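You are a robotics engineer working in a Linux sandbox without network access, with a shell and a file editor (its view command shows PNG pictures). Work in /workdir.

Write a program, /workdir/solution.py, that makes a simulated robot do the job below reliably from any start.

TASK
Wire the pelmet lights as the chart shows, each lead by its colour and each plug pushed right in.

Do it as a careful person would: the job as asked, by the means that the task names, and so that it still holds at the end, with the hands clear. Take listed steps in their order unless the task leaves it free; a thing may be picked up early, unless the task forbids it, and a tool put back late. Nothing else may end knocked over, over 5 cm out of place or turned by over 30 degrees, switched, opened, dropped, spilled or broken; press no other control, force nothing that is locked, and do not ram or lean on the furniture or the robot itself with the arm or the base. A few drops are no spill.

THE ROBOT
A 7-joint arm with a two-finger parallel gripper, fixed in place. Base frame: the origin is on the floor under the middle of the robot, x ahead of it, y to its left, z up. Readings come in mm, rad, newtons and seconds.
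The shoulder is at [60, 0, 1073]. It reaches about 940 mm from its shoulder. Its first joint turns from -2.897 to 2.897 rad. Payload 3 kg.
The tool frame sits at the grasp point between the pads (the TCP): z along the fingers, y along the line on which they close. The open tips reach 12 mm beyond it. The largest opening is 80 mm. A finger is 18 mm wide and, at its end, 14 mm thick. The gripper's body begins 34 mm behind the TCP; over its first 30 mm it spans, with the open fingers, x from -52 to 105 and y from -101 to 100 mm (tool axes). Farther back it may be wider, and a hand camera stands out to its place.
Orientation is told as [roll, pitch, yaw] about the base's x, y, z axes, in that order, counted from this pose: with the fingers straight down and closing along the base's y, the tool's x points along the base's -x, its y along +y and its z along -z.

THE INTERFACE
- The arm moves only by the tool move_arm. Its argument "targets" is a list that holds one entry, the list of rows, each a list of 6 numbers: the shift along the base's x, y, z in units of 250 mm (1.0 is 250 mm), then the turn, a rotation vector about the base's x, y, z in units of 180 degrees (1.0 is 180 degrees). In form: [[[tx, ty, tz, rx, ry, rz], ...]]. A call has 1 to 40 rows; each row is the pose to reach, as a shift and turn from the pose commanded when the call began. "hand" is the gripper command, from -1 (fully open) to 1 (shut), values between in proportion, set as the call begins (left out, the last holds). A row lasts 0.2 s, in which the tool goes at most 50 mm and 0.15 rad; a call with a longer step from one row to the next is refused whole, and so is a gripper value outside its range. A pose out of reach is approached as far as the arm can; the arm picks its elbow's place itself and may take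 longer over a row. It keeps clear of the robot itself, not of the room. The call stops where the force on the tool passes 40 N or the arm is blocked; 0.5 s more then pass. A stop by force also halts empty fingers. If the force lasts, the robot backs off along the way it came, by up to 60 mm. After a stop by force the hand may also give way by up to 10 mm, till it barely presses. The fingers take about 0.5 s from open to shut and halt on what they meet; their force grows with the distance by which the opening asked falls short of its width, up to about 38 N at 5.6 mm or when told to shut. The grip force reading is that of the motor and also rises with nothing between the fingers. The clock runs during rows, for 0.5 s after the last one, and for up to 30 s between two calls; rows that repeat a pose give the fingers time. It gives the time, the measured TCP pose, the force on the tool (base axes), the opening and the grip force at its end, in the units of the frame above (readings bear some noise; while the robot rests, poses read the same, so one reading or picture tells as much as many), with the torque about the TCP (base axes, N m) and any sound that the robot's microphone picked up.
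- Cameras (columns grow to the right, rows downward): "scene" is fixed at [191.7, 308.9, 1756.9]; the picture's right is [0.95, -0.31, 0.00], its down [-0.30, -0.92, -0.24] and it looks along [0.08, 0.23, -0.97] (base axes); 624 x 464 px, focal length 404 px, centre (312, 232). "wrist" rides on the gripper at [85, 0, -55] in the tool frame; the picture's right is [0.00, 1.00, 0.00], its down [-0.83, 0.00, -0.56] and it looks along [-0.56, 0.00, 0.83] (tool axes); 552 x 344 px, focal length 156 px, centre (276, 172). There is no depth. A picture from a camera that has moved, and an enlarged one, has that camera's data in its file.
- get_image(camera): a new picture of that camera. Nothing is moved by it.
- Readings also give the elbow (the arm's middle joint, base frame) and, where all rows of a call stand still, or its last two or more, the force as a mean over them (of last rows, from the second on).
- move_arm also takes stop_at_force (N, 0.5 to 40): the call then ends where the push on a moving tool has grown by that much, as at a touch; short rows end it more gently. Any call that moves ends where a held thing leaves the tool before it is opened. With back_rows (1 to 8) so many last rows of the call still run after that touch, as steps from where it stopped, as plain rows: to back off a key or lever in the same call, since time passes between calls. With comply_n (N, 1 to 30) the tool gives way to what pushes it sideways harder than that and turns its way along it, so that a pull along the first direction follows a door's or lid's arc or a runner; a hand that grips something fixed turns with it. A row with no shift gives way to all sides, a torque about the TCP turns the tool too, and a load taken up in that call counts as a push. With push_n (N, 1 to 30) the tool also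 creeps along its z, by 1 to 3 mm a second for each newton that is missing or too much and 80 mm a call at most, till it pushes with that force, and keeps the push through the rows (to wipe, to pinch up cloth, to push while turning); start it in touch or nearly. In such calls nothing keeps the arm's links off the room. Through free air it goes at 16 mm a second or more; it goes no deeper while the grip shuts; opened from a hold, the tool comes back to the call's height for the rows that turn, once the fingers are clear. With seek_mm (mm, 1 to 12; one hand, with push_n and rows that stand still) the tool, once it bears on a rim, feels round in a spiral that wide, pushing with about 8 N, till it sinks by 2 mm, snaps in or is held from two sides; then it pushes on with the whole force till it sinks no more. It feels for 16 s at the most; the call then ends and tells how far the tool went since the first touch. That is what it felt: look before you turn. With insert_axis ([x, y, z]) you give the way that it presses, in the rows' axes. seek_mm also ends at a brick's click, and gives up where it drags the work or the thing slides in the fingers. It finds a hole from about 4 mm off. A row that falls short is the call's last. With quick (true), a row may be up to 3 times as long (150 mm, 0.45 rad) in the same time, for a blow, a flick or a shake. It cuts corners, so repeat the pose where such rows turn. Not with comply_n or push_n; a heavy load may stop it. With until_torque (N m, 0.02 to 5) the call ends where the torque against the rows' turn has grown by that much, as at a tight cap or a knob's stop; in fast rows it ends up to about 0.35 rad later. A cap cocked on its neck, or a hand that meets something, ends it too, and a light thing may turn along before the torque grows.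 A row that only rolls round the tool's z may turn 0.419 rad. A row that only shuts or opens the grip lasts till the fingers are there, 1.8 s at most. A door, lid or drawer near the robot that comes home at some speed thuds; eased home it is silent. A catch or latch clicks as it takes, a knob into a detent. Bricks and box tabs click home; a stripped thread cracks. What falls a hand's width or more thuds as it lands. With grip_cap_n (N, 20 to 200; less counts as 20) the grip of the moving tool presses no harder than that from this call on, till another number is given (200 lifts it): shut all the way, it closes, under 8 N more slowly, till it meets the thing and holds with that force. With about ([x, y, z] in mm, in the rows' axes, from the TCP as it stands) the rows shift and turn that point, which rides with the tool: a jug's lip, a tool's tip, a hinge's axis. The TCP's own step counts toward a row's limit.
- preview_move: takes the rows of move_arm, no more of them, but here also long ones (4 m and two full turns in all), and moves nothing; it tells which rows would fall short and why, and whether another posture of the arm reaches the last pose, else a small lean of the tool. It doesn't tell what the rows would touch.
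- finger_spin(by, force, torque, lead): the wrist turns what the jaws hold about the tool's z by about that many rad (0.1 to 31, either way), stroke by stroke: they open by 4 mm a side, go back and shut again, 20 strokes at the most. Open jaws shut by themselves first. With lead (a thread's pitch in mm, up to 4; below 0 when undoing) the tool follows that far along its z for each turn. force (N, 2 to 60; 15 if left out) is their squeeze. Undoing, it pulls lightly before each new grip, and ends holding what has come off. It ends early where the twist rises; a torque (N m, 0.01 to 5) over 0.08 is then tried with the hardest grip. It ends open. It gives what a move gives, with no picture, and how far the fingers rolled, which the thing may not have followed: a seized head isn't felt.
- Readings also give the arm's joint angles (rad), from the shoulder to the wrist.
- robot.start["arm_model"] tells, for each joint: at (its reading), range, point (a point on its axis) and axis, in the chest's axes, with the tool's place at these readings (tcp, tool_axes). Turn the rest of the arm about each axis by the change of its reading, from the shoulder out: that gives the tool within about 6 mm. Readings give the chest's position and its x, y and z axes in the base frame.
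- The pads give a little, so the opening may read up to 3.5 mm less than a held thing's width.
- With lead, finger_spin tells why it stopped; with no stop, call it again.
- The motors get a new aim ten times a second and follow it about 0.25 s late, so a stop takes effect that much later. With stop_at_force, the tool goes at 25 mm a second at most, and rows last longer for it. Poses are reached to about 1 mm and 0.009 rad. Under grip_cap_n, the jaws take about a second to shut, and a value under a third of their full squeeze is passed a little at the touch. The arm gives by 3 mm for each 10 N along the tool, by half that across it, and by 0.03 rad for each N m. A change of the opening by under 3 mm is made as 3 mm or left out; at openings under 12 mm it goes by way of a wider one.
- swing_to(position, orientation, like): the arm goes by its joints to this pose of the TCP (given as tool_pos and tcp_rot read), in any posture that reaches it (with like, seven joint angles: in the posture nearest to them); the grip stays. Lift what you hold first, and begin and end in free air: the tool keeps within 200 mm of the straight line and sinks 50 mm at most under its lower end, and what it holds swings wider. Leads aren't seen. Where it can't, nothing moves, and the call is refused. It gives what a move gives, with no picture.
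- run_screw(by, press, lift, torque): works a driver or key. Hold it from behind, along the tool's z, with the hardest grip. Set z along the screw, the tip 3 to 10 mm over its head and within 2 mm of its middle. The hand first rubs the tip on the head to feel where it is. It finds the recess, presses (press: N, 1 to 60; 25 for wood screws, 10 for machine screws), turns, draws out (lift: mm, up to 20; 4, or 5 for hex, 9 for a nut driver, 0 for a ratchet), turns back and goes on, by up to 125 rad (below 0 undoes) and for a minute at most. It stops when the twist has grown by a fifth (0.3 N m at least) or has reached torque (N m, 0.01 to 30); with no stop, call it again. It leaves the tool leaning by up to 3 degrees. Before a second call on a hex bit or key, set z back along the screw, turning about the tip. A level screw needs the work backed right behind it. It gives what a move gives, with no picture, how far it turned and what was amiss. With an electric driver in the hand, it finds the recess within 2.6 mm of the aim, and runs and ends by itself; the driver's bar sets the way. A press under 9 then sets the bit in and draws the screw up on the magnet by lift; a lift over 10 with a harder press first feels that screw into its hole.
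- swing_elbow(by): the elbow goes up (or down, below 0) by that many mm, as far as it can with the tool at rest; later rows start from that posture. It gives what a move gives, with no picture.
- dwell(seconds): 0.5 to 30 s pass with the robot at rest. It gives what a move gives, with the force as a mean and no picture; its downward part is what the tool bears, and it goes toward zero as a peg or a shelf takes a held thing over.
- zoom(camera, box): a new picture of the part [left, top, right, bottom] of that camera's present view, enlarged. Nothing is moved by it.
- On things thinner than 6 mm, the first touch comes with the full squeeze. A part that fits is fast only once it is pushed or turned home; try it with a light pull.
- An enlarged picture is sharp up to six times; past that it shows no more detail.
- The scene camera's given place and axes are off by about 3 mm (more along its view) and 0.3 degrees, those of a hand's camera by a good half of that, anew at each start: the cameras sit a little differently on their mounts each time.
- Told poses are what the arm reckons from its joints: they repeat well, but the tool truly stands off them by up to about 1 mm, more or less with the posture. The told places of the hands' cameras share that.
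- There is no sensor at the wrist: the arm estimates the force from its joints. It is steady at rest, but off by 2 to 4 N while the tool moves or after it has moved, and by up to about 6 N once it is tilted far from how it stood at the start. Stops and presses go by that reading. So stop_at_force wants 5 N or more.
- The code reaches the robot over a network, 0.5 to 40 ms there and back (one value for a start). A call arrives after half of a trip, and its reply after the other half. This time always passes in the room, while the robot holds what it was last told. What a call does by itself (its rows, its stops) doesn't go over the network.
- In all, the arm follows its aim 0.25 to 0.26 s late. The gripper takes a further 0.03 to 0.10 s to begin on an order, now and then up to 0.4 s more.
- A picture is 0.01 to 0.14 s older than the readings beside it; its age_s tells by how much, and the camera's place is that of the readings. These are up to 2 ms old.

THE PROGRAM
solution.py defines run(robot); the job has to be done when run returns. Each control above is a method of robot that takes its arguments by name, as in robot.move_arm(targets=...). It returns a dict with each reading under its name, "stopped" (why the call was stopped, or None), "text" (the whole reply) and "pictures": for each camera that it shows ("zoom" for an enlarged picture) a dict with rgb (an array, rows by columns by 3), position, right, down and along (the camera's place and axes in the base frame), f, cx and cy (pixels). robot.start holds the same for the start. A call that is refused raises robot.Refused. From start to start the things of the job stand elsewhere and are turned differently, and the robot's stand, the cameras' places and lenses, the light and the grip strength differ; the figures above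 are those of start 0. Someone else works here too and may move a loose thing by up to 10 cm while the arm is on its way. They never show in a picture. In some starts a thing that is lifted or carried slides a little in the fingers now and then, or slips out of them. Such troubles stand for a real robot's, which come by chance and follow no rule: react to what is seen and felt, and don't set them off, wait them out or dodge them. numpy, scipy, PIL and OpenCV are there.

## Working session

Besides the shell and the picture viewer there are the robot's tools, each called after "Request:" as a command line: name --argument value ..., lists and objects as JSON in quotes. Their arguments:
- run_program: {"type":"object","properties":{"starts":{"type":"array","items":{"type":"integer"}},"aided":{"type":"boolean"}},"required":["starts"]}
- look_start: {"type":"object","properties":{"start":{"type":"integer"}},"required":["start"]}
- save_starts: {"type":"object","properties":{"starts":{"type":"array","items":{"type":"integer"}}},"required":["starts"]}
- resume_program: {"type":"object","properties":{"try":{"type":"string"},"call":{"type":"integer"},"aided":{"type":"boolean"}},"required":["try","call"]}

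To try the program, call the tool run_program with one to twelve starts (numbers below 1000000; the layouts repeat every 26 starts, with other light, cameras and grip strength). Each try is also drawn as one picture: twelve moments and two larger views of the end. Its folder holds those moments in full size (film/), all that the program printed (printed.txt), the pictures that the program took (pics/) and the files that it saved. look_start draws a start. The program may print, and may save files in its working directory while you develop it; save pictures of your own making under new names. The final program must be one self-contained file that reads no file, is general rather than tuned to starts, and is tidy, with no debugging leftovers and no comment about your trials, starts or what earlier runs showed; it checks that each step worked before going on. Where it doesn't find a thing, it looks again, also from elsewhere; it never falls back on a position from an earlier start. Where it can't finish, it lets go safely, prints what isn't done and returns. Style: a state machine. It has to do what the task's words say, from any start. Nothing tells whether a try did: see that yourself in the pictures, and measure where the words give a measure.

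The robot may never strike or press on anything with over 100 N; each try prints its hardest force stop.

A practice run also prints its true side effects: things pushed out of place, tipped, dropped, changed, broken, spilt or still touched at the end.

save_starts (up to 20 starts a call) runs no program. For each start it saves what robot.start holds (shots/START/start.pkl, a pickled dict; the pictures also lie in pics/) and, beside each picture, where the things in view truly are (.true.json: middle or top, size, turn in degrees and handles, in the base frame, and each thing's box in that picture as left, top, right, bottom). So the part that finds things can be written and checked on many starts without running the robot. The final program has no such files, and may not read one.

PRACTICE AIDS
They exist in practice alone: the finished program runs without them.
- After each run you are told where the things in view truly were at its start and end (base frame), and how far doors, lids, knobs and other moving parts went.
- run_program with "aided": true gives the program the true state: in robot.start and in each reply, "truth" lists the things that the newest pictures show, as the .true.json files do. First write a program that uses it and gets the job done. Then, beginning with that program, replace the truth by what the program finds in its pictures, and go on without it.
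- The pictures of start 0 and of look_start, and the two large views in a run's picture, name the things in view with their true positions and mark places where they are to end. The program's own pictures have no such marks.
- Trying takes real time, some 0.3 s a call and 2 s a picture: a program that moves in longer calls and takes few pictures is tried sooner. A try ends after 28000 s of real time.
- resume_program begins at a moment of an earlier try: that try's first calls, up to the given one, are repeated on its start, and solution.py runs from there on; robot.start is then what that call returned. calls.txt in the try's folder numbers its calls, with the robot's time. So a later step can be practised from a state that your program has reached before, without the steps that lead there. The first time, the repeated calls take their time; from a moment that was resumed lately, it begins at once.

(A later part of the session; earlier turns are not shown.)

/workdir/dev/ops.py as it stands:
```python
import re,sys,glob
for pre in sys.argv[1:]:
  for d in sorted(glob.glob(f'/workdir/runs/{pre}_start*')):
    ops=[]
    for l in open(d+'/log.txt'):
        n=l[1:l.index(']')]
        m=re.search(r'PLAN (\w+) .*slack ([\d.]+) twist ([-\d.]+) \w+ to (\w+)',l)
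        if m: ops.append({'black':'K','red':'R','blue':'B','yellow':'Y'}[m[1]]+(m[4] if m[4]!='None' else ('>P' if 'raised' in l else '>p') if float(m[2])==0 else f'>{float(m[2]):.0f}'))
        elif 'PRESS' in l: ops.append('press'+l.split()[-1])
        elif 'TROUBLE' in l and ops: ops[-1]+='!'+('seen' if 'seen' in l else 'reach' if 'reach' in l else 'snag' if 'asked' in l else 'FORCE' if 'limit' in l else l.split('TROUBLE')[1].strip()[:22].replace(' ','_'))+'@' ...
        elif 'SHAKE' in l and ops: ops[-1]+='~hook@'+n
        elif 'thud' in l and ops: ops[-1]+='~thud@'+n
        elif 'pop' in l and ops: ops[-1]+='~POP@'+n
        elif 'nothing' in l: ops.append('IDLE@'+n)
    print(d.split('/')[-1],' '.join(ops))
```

Request:
run_program --starts '[27,54,81,109,140,167,198,225,255,282,310,337]'

```text
start 27: the program ran to its end; ended at 1570 s after 514 calls; force stops 0; side effects: none; picture: runs/031_start27/film.png
truly, at the start (base frame, mm): black lead middle [691.0, 159.0, 743.0]; black plug middle [548.0, 230.0, 747.0], turned -98.0 degrees; black plug middle [575.0, 268.0, 747.0], turned 57.0 degrees; red lead middle [304.0, 315.0, 743.0]; red plug middle [439.0, 231.0, 747.0], turned 78.0 degrees; red plug middle [458.0, 273.0, 747.0], turned -112.0 degrees; blue lead middle [622.0, 88.0, 743.0]; blue plug middle [480.0, 161.0, 747.0], turned -134.0 degrees; blue plug middle [507.0, 198.0, 747.0], turned -120.0 degrees; yellow lead middle [395.0, 414.0, 743.0]; yellow plug middle [498.0, 292.0, 747.0], turned -134.0 degrees; yellow plug middle [528.0, 326.0, 747.0], turned 71.0 degrees; wiring chart middle [731.0, 483.0, 1013.0], turned -45.0 degrees
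truly, at the end (base frame, mm): black lead middle [432.0, 330.0, 774.0]; black plug middle [484.0, 463.0, 790.0], turned 35.0 degrees; black plug middle [548.0, 398.0, 790.0], turned 66.0 degrees; red lead middle [562.0, 230.0, 772.0]; red plug middle [581.0, 366.0, 790.0], turned -45.0 degrees; red plug middle [728.0, 219.0, 790.0], turned 65.0 degrees; blue lead middle [413.0, 362.0, 774.0]; blue plug middle [378.0, 569.0, 790.0], turned -122.0 degrees; blue plug middle [613.0, 334.0, 790.0], turned 104.0 degrees; yellow lead middle [627.0, 116.0, 758.0]; yellow plug middle [816.0, 130.0, 790.0], turned -59.0 degrees; yellow plug middle [646.0, 301.0, 790.0], turned -128.0 degrees; wiring chart middle [731.0, 483.0, 1013.0], turned -45.0 degrees; heart board middle [898.0, -85.0, 824.0], turned -45.0 degrees; fir board middle [856.0, -127.0, 824.0], turned -45.0 degrees; heart board middle [940.0, -42.0, 824.0], turned -45.0 degrees
All leads are wired as the chart shows, and each plug is right in.

start 54: the program ran to its end; ended at 1218 s after 388 calls; force stops 0; side effects: none; picture: runs/031_start54/film.png
truly, at the start (base frame, mm): black lead middle [562.0, 521.0, 744.0]; black plug middle [403.0, 536.0, 747.0], turned -26.0 degrees; black plug middle [414.0, 580.0, 747.0], turned -46.0 degrees; red lead middle [150.0, 315.0, 726.0]; red plug middle [290.0, 385.0, 747.0], turned 28.0 degrees; red plug middle [262.0, 422.0, 747.0], turned -27.0 degrees; blue lead middle [517.0, 484.0, 743.0]; blue plug middle [395.0, 382.0, 747.0], turned -62.0 degrees; blue plug middle [370.0, 421.0, 747.0], turned -81.0 degrees; yellow lead middle [89.0, 483.0, 743.0]; yellow plug middle [248.0, 478.0, 747.0], turned -86.0 degrees; yellow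 plug middle [243.0, 524.0, 747.0], turned 120.0 degrees
truly, at the end (base frame, mm): black lead middle [290.0, 507.0, 763.0]; black plug middle [165.0, 620.0, 790.0], turned 14.0 degrees; black plug middle [256.0, 620.0, 790.0], turned 156.0 degrees; red lead middle [399.0, 496.0, 760.0]; red plug middle [302.0, 620.0, 790.0], turned -113.0 degrees; red plug middle [510.0, 620.0, 790.0], turned -58.0 degrees; blue lead middle [181.0, 492.0, 759.0]; blue plug middle [15.0, 620.0, 790.0], turned 43.0 degrees; blue plug middle [348.0, 620.0, 790.0], turned 81.0 degrees; yellow lead middle [509.0, 478.0, 764.0]; yellow plug middle [394.0, 620.0, 789.0], turned 88.0 degrees; yellow plug middle [635.0, 620.0, 790.0], turned -26.0 degrees; wiring chart middle [325.0, 809.0, 1013.0], turned 0.0 degrees; heart board middle [845.0, 525.0, 824.0], turned 0.0 degrees; fir board middle [845.0, 465.0, 824.0], turned 0.0 degrees; heart board middle [845.0, 585.0, 824.0], turned 0.0 degrees
All leads are wired as the chart shows, and each plug is right in.

start 81: the program crashed; ended at 3357 s after 852 calls; force stops 0; side effects: pl black lead b is still touched; picture: runs/031_start81/film.png
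truly, at the start (base frame, mm): black lead middle [580.0, 122.0, 743.0]; black plug middle [585.0, 285.0, 747.0], turned 66.0 degrees; black plug middle [625.0, 262.0, 747.0], turned -14.0 degrees; red lead middle [413.0, 560.0, 743.0]; red plug middle [436.0, 402.0, 747.0], turned -177.0 degrees; red plug middle [480.0, 415.0, 747.0], turned -164.0 degrees; blue lead middle [572.0, 27.0, 743.0]; blue plug middle [533.0, 182.0, 747.0], turned 172.0 degrees; blue plug middle [579.0, 186.0, 747.0], turned -163.0 degrees; yellow lead middle [568.0, 539.0, 743.0]; yellow plug middle [532.0, 383.0, 747.0], turned 173.0 degrees; yellow plug middle [578.0, 380.0, 747.0], turned 18.0 degrees; wiring chart middle [860.0, 317.0, 1013.0], turned -89.0 degrees
truly, at the end (base frame, mm): black lead middle [498.0, 161.0, 826.0]; black plug middle [517.0, 23.0, 749.0], turned -124.0 degrees; black plug middle [516.0, 199.0, 1016.0], turned -180.0 degrees; red lead middle [523.0, 242.0, 759.0]; red plug middle [670.0, 140.0, 790.0], turned -126.0 degrees; red plug middle [670.0, 348.0, 790.0], turned -173.0 degrees; blue lead middle [607.0, 426.0, 776.0]; blue plug middle [670.0, 634.0, 790.0], turned -88.0 degrees; blue plug middle [670.0, 302.0, 790.0], turned -90.0 degrees; yellow lead middle [528.0, 130.0, 756.0]; yellow plug middle [670.0, 15.0, 790.0], turned -134.0 degrees; yellow plug middle [669.0, 256.0, 789.0], turned 177.0 degrees; wiring chart middle [860.0, 317.0, 1013.0], turned -89.0 degrees; fir board middle [515.0, -195.0, 824.0], turned -90.0 degrees; heart board middle [575.0, -195.0, 824.0], turned -90.0 degrees
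dev cap

start 109: the program ran to its end; ended at 406 s after 271 calls; force stops 0; side effects: none; picture: runs/031_start109/film.png
truly, at the start (base frame, mm): black lead middle [511.0, 555.0, 743.0]; black plug middle [369.0, 482.0, 747.0], turned -44.0 degrees; black plug middle [354.0, 526.0, 747.0], turned 110.0 degrees; red lead middle [110.0, 383.0, 743.0]; red plug middle [268.0, 361.0, 747.0], turned 50.0 degrees; red plug middle [268.0, 407.0, 747.0], turned -131.0 degrees; blue lead middle [578.0, 335.0, 743.0]; blue plug middle [419.0, 338.0, 747.0], turned -108.0 degrees; blue plug middle [426.0, 384.0, 747.0], turned -94.0 degrees; yellow lead middle [30.0, 448.0, 743.0]; yellow plug middle [184.0, 487.0, 747.0], turned -106.0 degrees; yellow plug middle [167.0, 529.0, 747.0], turned 146.0 degrees; wiring chart middle [330.0, 756.0, 1013.0], turned 0.0 degrees
truly, at the end (base frame, mm): black lead middle [513.0, 524.0, 743.0]; black plug middle [370.0, 435.0, 747.0], turned -133.0 degrees; black plug middle [354.0, 526.0, 747.0], turned -24.0 degrees; red lead middle [108.0, 383.0, 743.0]; red plug middle [268.0, 361.0, 747.0], turned 166.0 degrees; red plug middle [265.0, 407.0, 747.0], turned -60.0 degrees; blue lead middle [575.0, 328.0, 743.0]; blue plug middle [417.0, 324.0, 747.0], turned -152.0 degrees; blue plug middle [423.0, 384.0, 747.0], turned 5.0 degrees; yellow lead middle [565.0, 375.0, 753.0]; yellow plug middle [635.0, 570.0, 790.0], turned -50.0 degrees; yellow plug middle [374.0, 323.0, 749.0], turned -124.0 degrees; wiring chart middle [330.0, 756.0, 1013.0], turned 0.0 degrees
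Not done: the blue plug is missing from socket SINK.
Not done: the black plug is missing from socket OUT.
Not done: the black plug is missing from socket IN.
Not done: the red plug is missing from socket 1.
Not done: the blue plug is missing from socket 2.
Not done: the yellow plug is missing from socket 3.
Not done: the red plug is missing from socket HOB.

start 140: the program ran to its end; ended at 1226 s after 402 calls; force stops 0; side effects: none; picture: runs/031_start140/film.png
truly, at the start (base frame, mm): black lead middle [520.0, 467.0, 744.0]; black plug middle [365.0, 505.0, 747.0], turned -122.0 degrees; black plug middle [382.0, 548.0, 747.0], turned -97.0 degrees; red lead middle [133.0, 327.0, 736.0]; red plug middle [279.0, 388.0, 747.0], turned -25.0 degrees; red plug middle [256.0, 427.0, 747.0], turned -67.0 degrees; blue lead middle [605.0, 396.0, 743.0]; blue plug middle [444.0, 384.0, 747.0], turned -176.0 degrees; blue plug middle [452.0, 428.0, 747.0], turned -24.0 degrees; yellow lead middle [97.0, 487.0, 743.0]; yellow plug middle [256.0, 488.0, 747.0], turned -84.0 degrees; yellow plug middle [249.0, 534.0, 747.0], turned 122.0 degrees
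truly, at the end (base frame, mm): black lead middle [134.0, 537.0, 786.0]; black plug middle [256.0, 619.0, 790.0], turned 87.0 degrees; black plug middle [165.0, 619.0, 790.0], turned 18.0 degrees; red lead middle [404.0, 472.0, 760.0]; red plug middle [510.0, 620.0, 790.0], turned -50.0 degrees; red plug middle [302.0, 620.0, 790.0], turned -96.0 degrees; blue lead middle [192.0, 498.0, 761.0]; blue plug middle [15.0, 620.0, 790.0], turned 137.0 degrees; blue plug middle [348.0, 620.0, 790.0], turned 85.0 degrees; yellow lead middle [482.0, 489.0, 761.0]; yellow plug middle [394.0, 620.0, 790.0], turned 0.0 degrees; yellow plug middle [635.0, 620.0, 790.0], turned 2.0 degrees; wiring chart middle [325.0, 809.0, 1013.0], turned 0.0 degrees
All leads are wired as the chart shows, and each plug is right in.

start 167: the program ran to its end; ended at 1104 s after 372 calls; force stops 0; side effects: none; picture: runs/031_start167/film.png
truly, at the start (base frame, mm): black lead middle [43.0, -705.0, 743.0]; black plug middle [175.0, -617.0, 747.0], turned 143.0 degrees; black plug middle [195.0, -658.0, 747.0], turned -63.0 degrees; red lead middle [272.0, -230.0, 742.0]; red plug middle [219.0, -381.0, 747.0], turned 163.0 degrees; red plug middle [264.0, -389.0, 747.0], turned 164.0 degrees; blue lead middle [-83.0, -676.0, 743.0]; blue plug middle [19.0, -554.0, 747.0], turned 123.0 degrees; blue plug middle [50.0, -589.0, 747.0], turned 137.0 degrees; yellow lead middle [337.0, -398.0, 743.0]; yellow plug middle [239.0, -528.0, 747.0], turned 79.0 degrees; yellow plug middle [283.0, -539.0, 747.0], turned 78.0 degrees; wiring chart middle [413.0, -731.0, 1013.0], turned -135.0 degrees
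truly, at the end (base frame, mm): black lead middle [266.0, -478.0, 767.0]; black plug middle [328.0, -548.0, 790.0], turned 140.0 degrees; black plug middle [392.0, -484.0, 790.0], turned -134.0 degrees; red lead middle [142.0, -546.0, 762.0]; red plug middle [148.0, -728.0, 790.0], turned 148.0 degrees; red plug middle [295.0, -581.0, 790.0], turned 45.0 degrees; blue lead middle [290.0, -401.0, 766.0]; blue plug middle [498.0, -378.0, 790.0], turned -68.0 degrees; blue plug middle [263.0, -614.0, 790.0], turned 45.0 degrees; yellow lead middle [129.0, -621.0, 780.0]; yellow plug middle [60.0, -815.0, 790.0], turned -135.0 degrees; yellow plug middle [230.0, -646.0, 790.0], turned -2.0 degrees; wiring chart middle [413.0, -731.0, 1013.0], turned -135.0 degrees
All leads are wired as the chart shows, and each plug is right in.

start 198: the program ran to its end; ended at 1623 s after 513 calls; force stops 0; side effects: none; picture: runs/031_start198/film.png
truly, at the start (base frame, mm): black lead middle [550.0, 396.0, 745.0]; black plug middle [404.0, 440.0, 747.0], turned -24.0 degrees; black plug middle [410.0, 482.0, 747.0], turned 72.0 degrees; red lead middle [132.0, 368.0, 743.0]; red plug middle [289.0, 342.0, 747.0], turned 100.0 degrees; red plug middle [290.0, 388.0, 747.0], turned -90.0 degrees; blue lead middle [535.0, 357.0, 743.0]; blue plug middle [374.0, 324.0, 747.0], turned 158.0 degrees; blue plug middle [382.0, 369.0, 747.0], turned 80.0 degrees; yellow lead middle [105.0, 476.0, 743.0]; yellow plug middle [258.0, 521.0, 747.0], turned -68.0 degrees; yellow plug middle [239.0, 563.0, 747.0], turned 138.0 degrees; wiring chart middle [330.0, 756.0, 1013.0], turned 1.0 degrees
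truly, at the end (base frame, mm): black lead middle [220.0, 418.0, 759.0]; black plug middle [165.0, 570.0, 790.0], turned 85.0 degrees; black plug middle [256.0, 570.0, 790.0], turned 149.0 degrees; red lead middle [398.0, 437.0, 760.0]; red plug middle [302.0, 570.0, 790.0], turned -45.0 degrees; red plug middle [510.0, 569.0, 790.0], turned -89.0 degrees; blue lead middle [183.0, 440.0, 764.0]; blue plug middle [15.0, 570.0, 790.0], turned 43.0 degrees; blue plug middle [348.0, 570.0, 790.0], turned -121.0 degrees; yellow lead middle [509.0, 427.0, 758.0]; yellow plug middle [635.0, 570.0, 790.0], turned -67.0 degrees; yellow plug middle [394.0, 570.0, 790.0], turned -80.0 degrees; wiring chart middle [330.0, 756.0, 1013.0], turned 1.0 degrees
All leads are wired as the chart shows, and each plug is right in.

start 225: the program ran to its end; ended at 1088 s after 354 calls; force stops 0; side effects: none; picture: runs/031_start225/film.png
truly, at the start (base frame, mm): black lead middle [528.0, 546.0, 743.0]; black plug middle [369.0, 550.0, 747.0], turned -72.0 degrees; black plug middle [376.0, 595.0, 747.0], turned 82.0 degrees; red lead middle [29.0, 531.0, 743.0]; red plug middle [151.0, 428.0, 747.0], turned 110.0 degrees; red plug middle [175.0, 467.0, 747.0], turned -117.0 degrees; blue lead middle [565.0, 405.0, 743.0]; blue plug middle [405.0, 409.0, 747.0], turned -109.0 degrees; blue plug middle [413.0, 454.0, 747.0], turned -94.0 degrees; yellow lead middle [155.0, 480.0, 747.0]; yellow plug middle [310.0, 453.0, 747.0], turned -168.0 degrees; yellow plug middle [311.0, 498.0, 747.0], turned -162.0 degrees
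truly, at the end (base frame, mm): black lead middle [215.0, 467.0, 757.0]; black plug middle [165.0, 620.0, 790.0], turned 74.0 degrees; black plug middle [256.0, 620.0, 790.0], turned 63.0 degrees; red lead middle [418.0, 530.0, 773.0]; red plug middle [510.0, 619.0, 790.0], turned -112.0 degrees; red plug middle [302.0, 619.0, 791.0], turned 82.0 degrees; blue lead middle [192.0, 492.0, 757.0]; blue plug middle [15.0, 620.0, 790.0], turned 35.0 degrees; blue plug middle [348.0, 620.0, 790.0], turned 143.0 degrees; yellow lead middle [508.0, 475.0, 758.0]; yellow plug middle [635.0, 620.0, 790.0], turned -35.0 degrees; yellow plug middle [394.0, 619.0, 789.0], turned -96.0 degrees; wiring chart middle [325.0, 809.0, 1013.0], turned 0.0 degrees; heart board middle [845.0, 525.0, 824.0], turned 0.0 degrees; fir board middle [845.0, 465.0, 824.0], turned 0.0 degrees; heart board middle [845.0, 585.0, 824.0], turned 0.0 degrees
All leads are wired as the chart shows, and each plug is right in.

start 255: the program ran to its end; ended at 1160 s after 363 calls; force stops 0; side effects: none; picture: runs/031_start255/film.png
truly, at the start (base frame, mm): black lead middle [524.0, 549.0, 743.0]; black plug middle [383.0, 622.0, 747.0], turned -81.0 degrees; black plug middle [409.0, 660.0, 747.0], turned 125.0 degrees; red lead middle [-46.0, 539.0, 743.0]; red plug middle [99.0, 473.0, 747.0], turned 84.0 degrees; red plug middle [112.0, 517.0, 747.0], turned -105.0 degrees; blue lead middle [449.0, 497.0, 743.0]; blue plug middle [295.0, 475.0, 747.0], turned -80.0 degrees; blue plug middle [289.0, 521.0, 747.0], turned -102.0 degrees; yellow lead middle [142.0, 653.0, 743.0]; yellow plug middle [285.0, 583.0, 747.0], turned -110.0 degrees; yellow plug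 middle [299.0, 626.0, 747.0], turned 95.0 degrees
truly, at the end (base frame, mm): black lead middle [167.0, 517.0, 760.0]; black plug middle [206.0, 670.0, 790.0], turned -50.0 degrees; black plug middle [115.0, 669.0, 789.0], turned -96.0 degrees; red lead middle [364.0, 522.0, 770.0]; red plug middle [460.0, 670.0, 790.0], turned 51.0 degrees; red plug middle [252.0, 670.0, 790.0], turned 127.0 degrees; blue lead middle [125.0, 553.0, 770.0]; blue plug middle [298.0, 670.0, 790.0], turned -77.0 degrees; blue plug middle [-35.0, 670.0, 790.0], turned 180.0 degrees; yellow lead middle [464.0, 530.0, 763.0]; yellow plug middle [344.0, 669.0, 790.0], turned 77.0 degrees; yellow plug middle [585.0, 670.0, 790.0], turned -173.0 degrees; wiring chart middle [275.0, 859.0, 1013.0], turned 0.0 degrees
All leads are wired as the chart shows, and each plug is right in.

start 282: the program ran to its end; ended at 1767 s after 522 calls; force stops 0; side effects: none; picture: runs/031_start282/film.png
truly, at the start (base frame, mm): black lead middle [685.0, 131.0, 743.0]; black plug middle [563.0, 233.0, 747.0], turned -111.0 degrees; black plug middle [597.0, 264.0, 747.0], turned 43.0 degrees; red lead middle [332.0, 359.0, 745.0]; red plug middle [374.0, 205.0, 747.0], turned -156.0 degrees; red plug middle [416.0, 225.0, 747.0], turned -168.0 degrees; blue lead middle [589.0, 56.0, 743.0]; blue plug middle [472.0, 164.0, 747.0], turned -150.0 degrees; blue plug middle [508.0, 193.0, 747.0], turned -136.0 degrees; yellow lead middle [404.0, 374.0, 743.0]; yellow plug middle [552.0, 316.0, 747.0], turned -98.0 degrees; yellow plug middle [563.0, 361.0, 747.0], turned -127.0 degrees; wiring chart middle [731.0, 483.0, 1013.0], turned -45.0 degrees
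truly, at the end (base frame, mm): black lead middle [419.0, 315.0, 756.0]; black plug middle [484.0, 463.0, 790.0], turned 50.0 degrees; black plug middle [548.0, 399.0, 790.0], turned 40.0 degrees; red lead middle [586.0, 226.0, 766.0]; red plug middle [581.0, 366.0, 791.0], turned 135.0 degrees; red plug middle [728.0, 219.0, 790.0], turned 135.0 degrees; blue lead middle [421.0, 378.0, 764.0]; blue plug middle [613.0, 334.0, 790.0], turned -37.0 degrees; blue plug middle [378.0, 569.0, 790.0], turned 149.0 degrees; yellow lead middle [625.0, 179.0, 765.0]; yellow plug middle [816.0, 131.0, 790.0], turned -77.0 degrees; yellow plug middle [646.0, 301.0, 790.0], turned 12.0 degrees; wiring chart middle [731.0, 483.0, 1013.0], turned -45.0 degrees; heart board middle [898.0, -85.0, 824.0], turned -45.0 degrees; fir board middle [856.0, -127.0, 824.0], turned -45.0 degrees; heart board middle [940.0, -42.0, 824.0], turned -45.0 degrees
All leads are wired as the chart shows, and each plug is right in.

start 310: the program ran to its end; ended at 1104 s after 364 calls; force stops 0; side effects: none; picture: runs/031_start310/film.png
truly, at the start (base frame, mm): black lead middle [795.0, 113.0, 743.0]; black plug middle [674.0, 216.0, 747.0], turned -111.0 degrees; black plug middle [708.0, 246.0, 747.0], turned 43.0 degrees; red lead middle [336.0, 438.0, 743.0]; red plug middle [381.0, 285.0, 747.0], turned 59.0 degrees; red plug middle [423.0, 305.0, 747.0], turned -133.0 degrees; blue lead middle [612.0, 38.0, 743.0]; blue plug middle [492.0, 142.0, 747.0], turned -148.0 degrees; blue plug middle [527.0, 173.0, 747.0], turned -134.0 degrees; yellow lead middle [370.0, 537.0, 744.0]; yellow plug middle [464.0, 422.0, 747.0], turned 130.0 degrees; yellow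 plug middle [503.0, 446.0, 747.0], turned 123.0 degrees
truly, at the end (base frame, mm): black lead middle [410.0, 319.0, 762.0]; black plug middle [484.0, 463.0, 790.0], turned 58.0 degrees; black plug middle [548.0, 399.0, 790.0], turned 58.0 degrees; red lead middle [543.0, 205.0, 778.0]; red plug middle [581.0, 366.0, 789.0], turned -143.0 degrees; red plug middle [728.0, 219.0, 790.0], turned -179.0 degrees; blue lead middle [423.0, 366.0, 760.0]; blue plug middle [613.0, 334.0, 790.0], turned 7.0 degrees; blue plug middle [378.0, 569.0, 790.0], turned 174.0 degrees; yellow lead middle [648.0, 173.0, 766.0]; yellow plug middle [646.0, 301.0, 790.0], turned -45.0 degrees; yellow plug middle [816.0, 131.0, 790.0], turned -58.0 degrees; wiring chart middle [720.0, 485.0, 1013.0], turned -45.0 degrees; heart board middle [898.0, -85.0, 824.0], turned -45.0 degrees; fir board middle [856.0, -127.0, 824.0], turned -45.0 degrees; heart board middle [940.0, -42.0, 824.0], turned -45.0 degrees
All leads are wired as the chart shows, and each plug is right in.

start 337: the program ran to its end; ended at 277 s after 212 calls; force stops 0; side effects: none; picture: runs/031_start337/film.png
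truly, at the start (base frame, mm): black lead middle [525.0, 399.0, 743.0]; black plug middle [365.0, 400.0, 747.0], turned -71.0 degrees; black plug middle [372.0, 446.0, 747.0], turned 83.0 degrees; red lead middle [98.0, 392.0, 743.0]; red plug middle [224.0, 295.0, 747.0], turned 72.0 degrees; red plug middle [247.0, 335.0, 747.0], turned -118.0 degrees; blue lead middle [599.0, 303.0, 743.0]; blue plug middle [440.0, 288.0, 747.0], turned -102.0 degrees; blue plug middle [442.0, 334.0, 747.0], turned -87.0 degrees; yellow lead middle [113.0, 533.0, 743.0]; yellow plug middle [229.0, 424.0, 747.0], turned -127.0 degrees; yellow plug middle [255.0, 462.0, 747.0], turned 78.0 degrees
truly, at the end (base frame, mm): black lead middle [524.0, 399.0, 743.0]; black plug middle [365.0, 399.0, 747.0], turned 176.0 degrees; black plug middle [372.0, 446.0, 747.0], turned 90.0 degrees; red lead middle [98.0, 392.0, 743.0]; red plug middle [224.0, 295.0, 747.0], turned 72.0 degrees; red plug middle [247.0, 335.0, 747.0], turned -118.0 degrees; blue lead middle [599.0, 303.0, 743.0]; blue plug middle [440.0, 288.0, 747.0], turned -102.0 degrees; blue plug middle [442.0, 334.0, 747.0], turned -87.0 degrees; yellow lead middle [263.0, 539.0, 745.0]; yellow plug middle [308.0, 367.0, 748.0], turned -97.0 degrees; yellow plug middle [289.0, 440.0, 747.0], turned 115.0 degrees; wiring chart middle [325.0, 709.0, 1013.0], turned 0.0 degrees
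Not done: the blue plug is missing from socket SINK.
Not done: the black plug is missing from socket OUT.
Not done: the black plug is missing from socket IN.
Not done: the red plug is missing from socket 1.
Not done: the blue plug is missing from socket 2.
Not done: the yellow plug is missing from socket 3.
Not done: the red plug is missing from socket HOB.
Not done: the yellow plug is missing from socket SHELF.
```

```bash
cd /workdir && ls && wc -l src/*.py && python3 dev/ops.py 031
```

```text
__pycache__
build.sh
dev
old
pics
runs
shots
solution.py
src
start0
  119 src/p0_head.py
  117 src/p1_room.py
  186 src/p2_arm.py
   63 src/p3_view.py
  131 src/p4_board.py
  334 src/p5_table.py
  279 src/p6_plan.py
  230 src/p7_hands.py
  216 src/p8_job.py
 1675 total
031_start109 K>p Y7 Y>66!the_arm_fell_short@95!the_arm_fell_short@103!the_arm_fell_short@111!the_arm_fell_short@120!the_arm_fell_short@129!the_arm_fell_short@138!the_arm_fell_short@147!the_arm_fell_short@156!the_arm_fell_short@165!the_arm_fell_short@174!the_arm_fell_short@183!the_arm_fell_short@192!the_arm_fell_short@201!the_arm_fell_short@210!the_arm_fell_short@219!the_arm_fell_short@228!the_arm_fell_short@237!the_arm_fell_short@246!the_arm_fell_short@255!the_arm_fell_short@264
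031_start140 K1 K>P!reach@58 B0 K2 B4 Y>p!reach@167 R>42 R6 R3 Y>p!snag@274 Y>P!reach@294 Y>168~hook@329 Y7 Y5
031_start167 Y7 Y5 K>114~hook@108 R6!the_arm_fell_short@128 B0!seen@145 R6 R3 K1 K>P K2 B0 B4
031_start198 Y7 Y>P Y5 R6 R3 K1!a_finger_came_down_on_@180 K>42 K1 K>P!reach@259 K>P!reach@274 K>30!a_finger_came_down_on_@294 K>P K2 B0 B>54 B4!the_fingers_shut_to_0_@423 B4!the_fingers_shut_to_0_@443 B>42 B4
031_start225 K1 K>P K2 Y7 Y5 B0 B>54 B4 R>174~hook@280 R6 R3
031_start255 Y>p R>54 K>42 Y7 Y5 K1 K2 R6 R3 B0 B4
031_start27 K1 K2 Y7 Y>P Y5 B4 B0 R6!the_arm_fell_short@254~thud@259 R>72!seen@277 R>72!snag@301 R6!seen@319 R>30!snag@342 R>84~hook@377 R6!the_plug_does_not_snap@435 R6 R3
031_start282 K1 K>P K2 B4 B0 Y>114~hook@196 Y7~hook@240 Y>P!the_fingers_shut_to_0_@256 Y>186~hook@284 Y5 R>30!a_finger_came_down_on_@330 R>P R>p R>54 R6 R>P R3
031_start310 Y>114~hook@43 K>54 B4 B0 K1 K2 Y7 Y5 R>P R6 R3
031_start337 Y>p!the_arm_fell_short@37!the_arm_fell_short@45!the_arm_fell_short@53!the_arm_fell_short@62!the_arm_fell_short@71!the_arm_fell_short@80!the_arm_fell_short@89!the_arm_fell_short@98!the_arm_fell_short@107!the_arm_fell_short@115!the_arm_fell_short@124!the_arm_fell_short@133!the_arm_fell_short@142!the_arm_fell_short@151!the_arm_fell_short@160!the_arm_fell_short@169!the_arm_fell_short@178!the_arm_fell_short@187!the_arm_fell_short@196!the_arm_fell_short@205
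031_start54 Y7 Y5 K>54 R6 R3 K1 B0 B>42 B4 K2!the_plug_does_not_show@322 K>P K2
031_start81 Y7 Y5 R6 R3 K>p K>p!reach@194 B>84~hook@230 B0 B>p B4 K>p!reach@332 K>42 K>60 K>P K>p K>p K>p K>p K>p K>p!reach@591 K>102~hook@626 K>P K>p K>p K>54 K>78~hook@776 K>p K>p K>p
```

```bash
cd /workdir && cat src/p8_job.py
```

```text
# ------------------------------------------------------------------------------- the state machine

class Job:
    """Each state is a method that does one step and gives the next state."""

    MOST_SURVEYS, MOST_TROUBLES = 40, 20

    def __init__(self, robot):
        self.arm = Arm(robot)
        self.hands = Hands(self.arm)
        self.plugs_in = self.arm.room.plugs_in
        self.chart = self.table = self.plan = None
        self.after_trouble = self.find_board
        self.arm_turns = iter((None, 0.8, 0.0, -0.8, -1.6))
        self.surveys = self.troubles = self.idle_surveys = self.shakes = 0
        self.attempts = dict.fromkeys(COLOURS, 0)
        self.presses = [0] * len(SOCKETS)
        self.pressed_home, self.snagged = set(), set()
        self.tried = []

    def run(self):
        state = self.find_board
        while state:
            try:
                state = state()
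            except (Trouble, self.arm.robot.Refused) as trouble:
                log("TROUBLE", trouble)
                self.troubles += 1
                state = self.recover if state != self.recover else self.finish

    def find_board(self):
        """Look with both cameras. If the board doesn't show plainly, turn the arm out of the way and look again."""
        arm = self.arm
        arm.frame = Frame()
        for turn in self.arm_turns:
            if turn is not None:
                bearing, heading = arm.kinematics.bearing(arm.pose.at), arm.pose.heading
                goal = arm.kinematics.bearing(np.array(arm.robot.start["tool_pos"])) + turn
                aside = Pose(arm.kinematics.shoulder + 380 * towards(goal), heading + goal - bearing)
                arm.move(arm.pose.at_height(OVER_ALL), aside.at_height(OVER_ALL))
            for camera in ("scene", "wrist"):
                frame, score = find_board(arm.look(camera=camera))
                if score > 1.8:
                    arm.frame = frame
                    return self.read_chart
        return self.finish

    def read_chart(self):
        arm, self.after_trouble = self.arm, self.read_chart
        for x in (None, 0, -250, 250):
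            if x is not None and not arm.visit(aloft(np.array([x, -190]), 480)):
                continue
            for camera in ("scene", "wrist"):
                self.chart = read_chart(arm.look(CHART_SHEET[::100, ::124].reshape(-1, 3), camera))
                if self.chart:
                    return self.measure_sockets
        return self.find_board

    def measure_sockets(self):
        arm, views, self.after_trouble = self.arm, [], self.measure_sockets
        for shift in (0 * X, 30 * X + 15 * Z):
            for x, y, z, turn, lean in SOCKET_VIEWS:
                if arm.visit(Pose(shift + [x, y, z], FACING + rad(turn), rad(lean)), height=140):
                    views.append(arm.look())
            found = locate_sockets(views) if views else None
            if found:
                board, arm.camera_errors["wrist"] = found
                arm.frame = arm.frame.moved(board[:3], board[3])
                log("FRAME", str([float(v) for v in (*arm.frame.origin, arm.frame.yaw)]))
                log("CAM", str(arm.camera_errors["wrist"].tolist()))
                log(self.chart)
                return self.survey
        return self.find_board

    def survey(self):
        """Look at the whole table, from other places if the last survey showed nothing to do."""
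        arm, views, self.after_trouble = self.arm, [], self.survey
        self.surveys += 1
        places = ((200, 0, -200), (165, 35, -165), (185, -35, -185))[self.idle_surveys % 3]
        for x in places if arm.pose.at[0] > 0 else places[::-1]:
            arm.travel(Pose(np.array([x, -122, 290.0]), FACING, rad(-15)))
            views.append(arm.look(np.r_[grid([x - 260, x + 260], [-335], [0]), grid([x], [10], [60])]))
            true_gaps(arm)
        self.table = Survey(views, self.chart, self.plugs_in)
        log("SURVEY", self.surveys, *[p for c in COLOURS for p in self.table.plugs[c]])
        log("gaps", {k: g and float(g) for k, g in self.table.gaps.items()})
        dump(self.table, self.surveys)
        if self.table.lead_on_hand() and self.shakes < 4:
            arm.wary = True
            return self.shake_off
        if arm.jolted:
            log("JOLTED")
            self.pressed_home.clear()
            self.presses = [0] * len(SOCKETS)
        self.shakes, arm.wary, arm.jolted = 0, False, False
        self.plugs_in.clear()
        self.plugs_in.update(self.table.plugs_in)
        self.pressed_home &= {k for k in self.plugs_in if self.table.gaps[k] < RIGHT_IN}
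        if not self.unfinished_sockets() or self.surveys >= self.MOST_SURVEYS:
            return self.finish
        return self.press_home if self.sockets_to_press() else self.choose

    def empty_sockets(self, colour):
        return [k for k, wanted in enumerate(self.chart) if wanted == colour and k not in self.plugs_in]

    def unfinished_sockets(self):
        return [k for k in range(len(SOCKETS)) if k not in self.pressed_home]

    def sockets_to_press(self):
        return [k for k in self.unfinished_sockets() if k in self.plugs_in and self.presses[k] < 3]

    def choose(self):
        """Finish a begun lead first. Else take one that lies on top, those nearest the board first."""
        table, planner, options = self.table, Planner(self.arm, self.table, self.tried, self.snagged), []
        unfinished = [colour for colour in COLOURS if self.empty_sockets(colour)]
        for colour in unfinished:
            others, ends = [other for other in COLOURS if other != colour], []
            for plug, course in table.courses(colour):
                under = table.length_under(plug, set(others) & set(unfinished)) if plug else 0.0
                rank = under / 150 - 8 * len(table.seated(colour)) + 0.8 * self.attempts[colour]
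                found = plug and planner.grip_to_plug_in(plug, 1.2 + 0.3 * self.attempts[colour])
                log("option", colour, plug, "under", under, "grip", found and found[0])
                ends.append((rank, plug, course, found))
            nearness = np.mean([course[0, 1] for _, _, course, _ in ends] or [0])
            urgent = nearness > -110 and not any(found for *_, found in ends)
            on_top = not self.attempts[colour] and not any(table.length_under(p, others) for p in table.plugs[colour])
            for rank, plug, course, found in ends:
                rank -= nearness / 200
                if found:
                    plan = partial(planner.plan_to_plug_in, found[1], self.empty_sockets(colour))
                    options.append((rank + 0.5 * found[0], plan))
                plan = partial(planner.plan_to_move, colour, plug, course, on_top)
                options.append((rank + (-1 if urgent else 1.5) + course[0, 1] / 300 + (plug is None), plan))
        self.plan = next(filter(None, (plan() for _, plan in sorted(options, key=lambda option: option[0]))), None)
        if self.plan:
            g = self.plan.grip
            log("PLAN", g.colour, g.pose, "slack", g.slack, "twist", np.degrees(g.twist), g.reverse, "to", self.plan.socket, "raised" * bool(g.raised))
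            self.idle_surveys = 0
            return self.take
        log("nothing to do")
        self.idle_surveys += 1
        self.tried.clear()
        return self.survey if self.idle_surveys < 4 else self.finish

    def take(self):
        self.tried.append(self.plan.grip.pose)
        self.attempts[self.plan.grip.colour] += 1
        self.hands.take(self.plan)
        return self.carry

    def carry(self):
        try:
            self.hands.carry(self.plan)
        except Trouble:
            self.snagged.add(self.plan.grip.colour)
            raise
        return self.leave_lead if self.plan.socket is None else self.plug_in

    def leave_lead(self):
        self.hands.let_go()
        return self.shake_off if self.plan.grip.slack > STIFF_LENGTH else self.survey

    def plug_in(self):
        colour, k = self.plan.grip.colour, self.plan.socket
        if self.hands.plug_in(k):
            self.pressed_home.add(k)
        self.plugs_in[k] = seated_plug(k, colour)
        self.attempts[colour] = 0
        self.snagged.discard(colour)
        self.tried.clear()
        return self.leave_plug

    def press_home(self):
        k = self.sockets_to_press()[0]
        log("PRESS", k)
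        self.presses[k] += 1
        if self.hands.press_home(k, self.table.gaps[k]):
            self.pressed_home.add(k)
        return self.leave_plug

    def leave_plug(self):
        self.hands.let_go()
        self.arm.wary = False
        return self.survey

    def shake_off(self):
        self.shakes += 1
        log("SHAKE")
        self.hands.shake_off()
        return self.survey

    def recover(self):
        """Put down what the hand holds, let go, and get back into free air."""
        arm, hands = self.arm, self.hands
        if self.after_trouble != self.find_board:
            arm.wary = True
            for step in (hands.put_down, hands.let_go, hands.shake_off, hands.withdraw):
                with suppress(Trouble, arm.robot.Refused):
                    step()
        return self.after_trouble if self.troubles < self.MOST_TROUBLES else self.finish

    def finish(self):
        if self.table is None:
            print("Not done: no lead is wired, as the board, its chart or the table could not be made out.")
            return None
        for k in self.unfinished_sockets():
            fault = "is not pushed right into" if k in self.plugs_in else "is missing from"
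            print(f"Not done: the {self.chart[k]} plug {fault} socket {SOCKET_NAMES[k]}.")
        if not self.unfinished_sockets():
            print("All leads are wired as the chart shows, and each plug is right in.")
        return None


def run(robot):
    Job(Counted(robot)).run()
```

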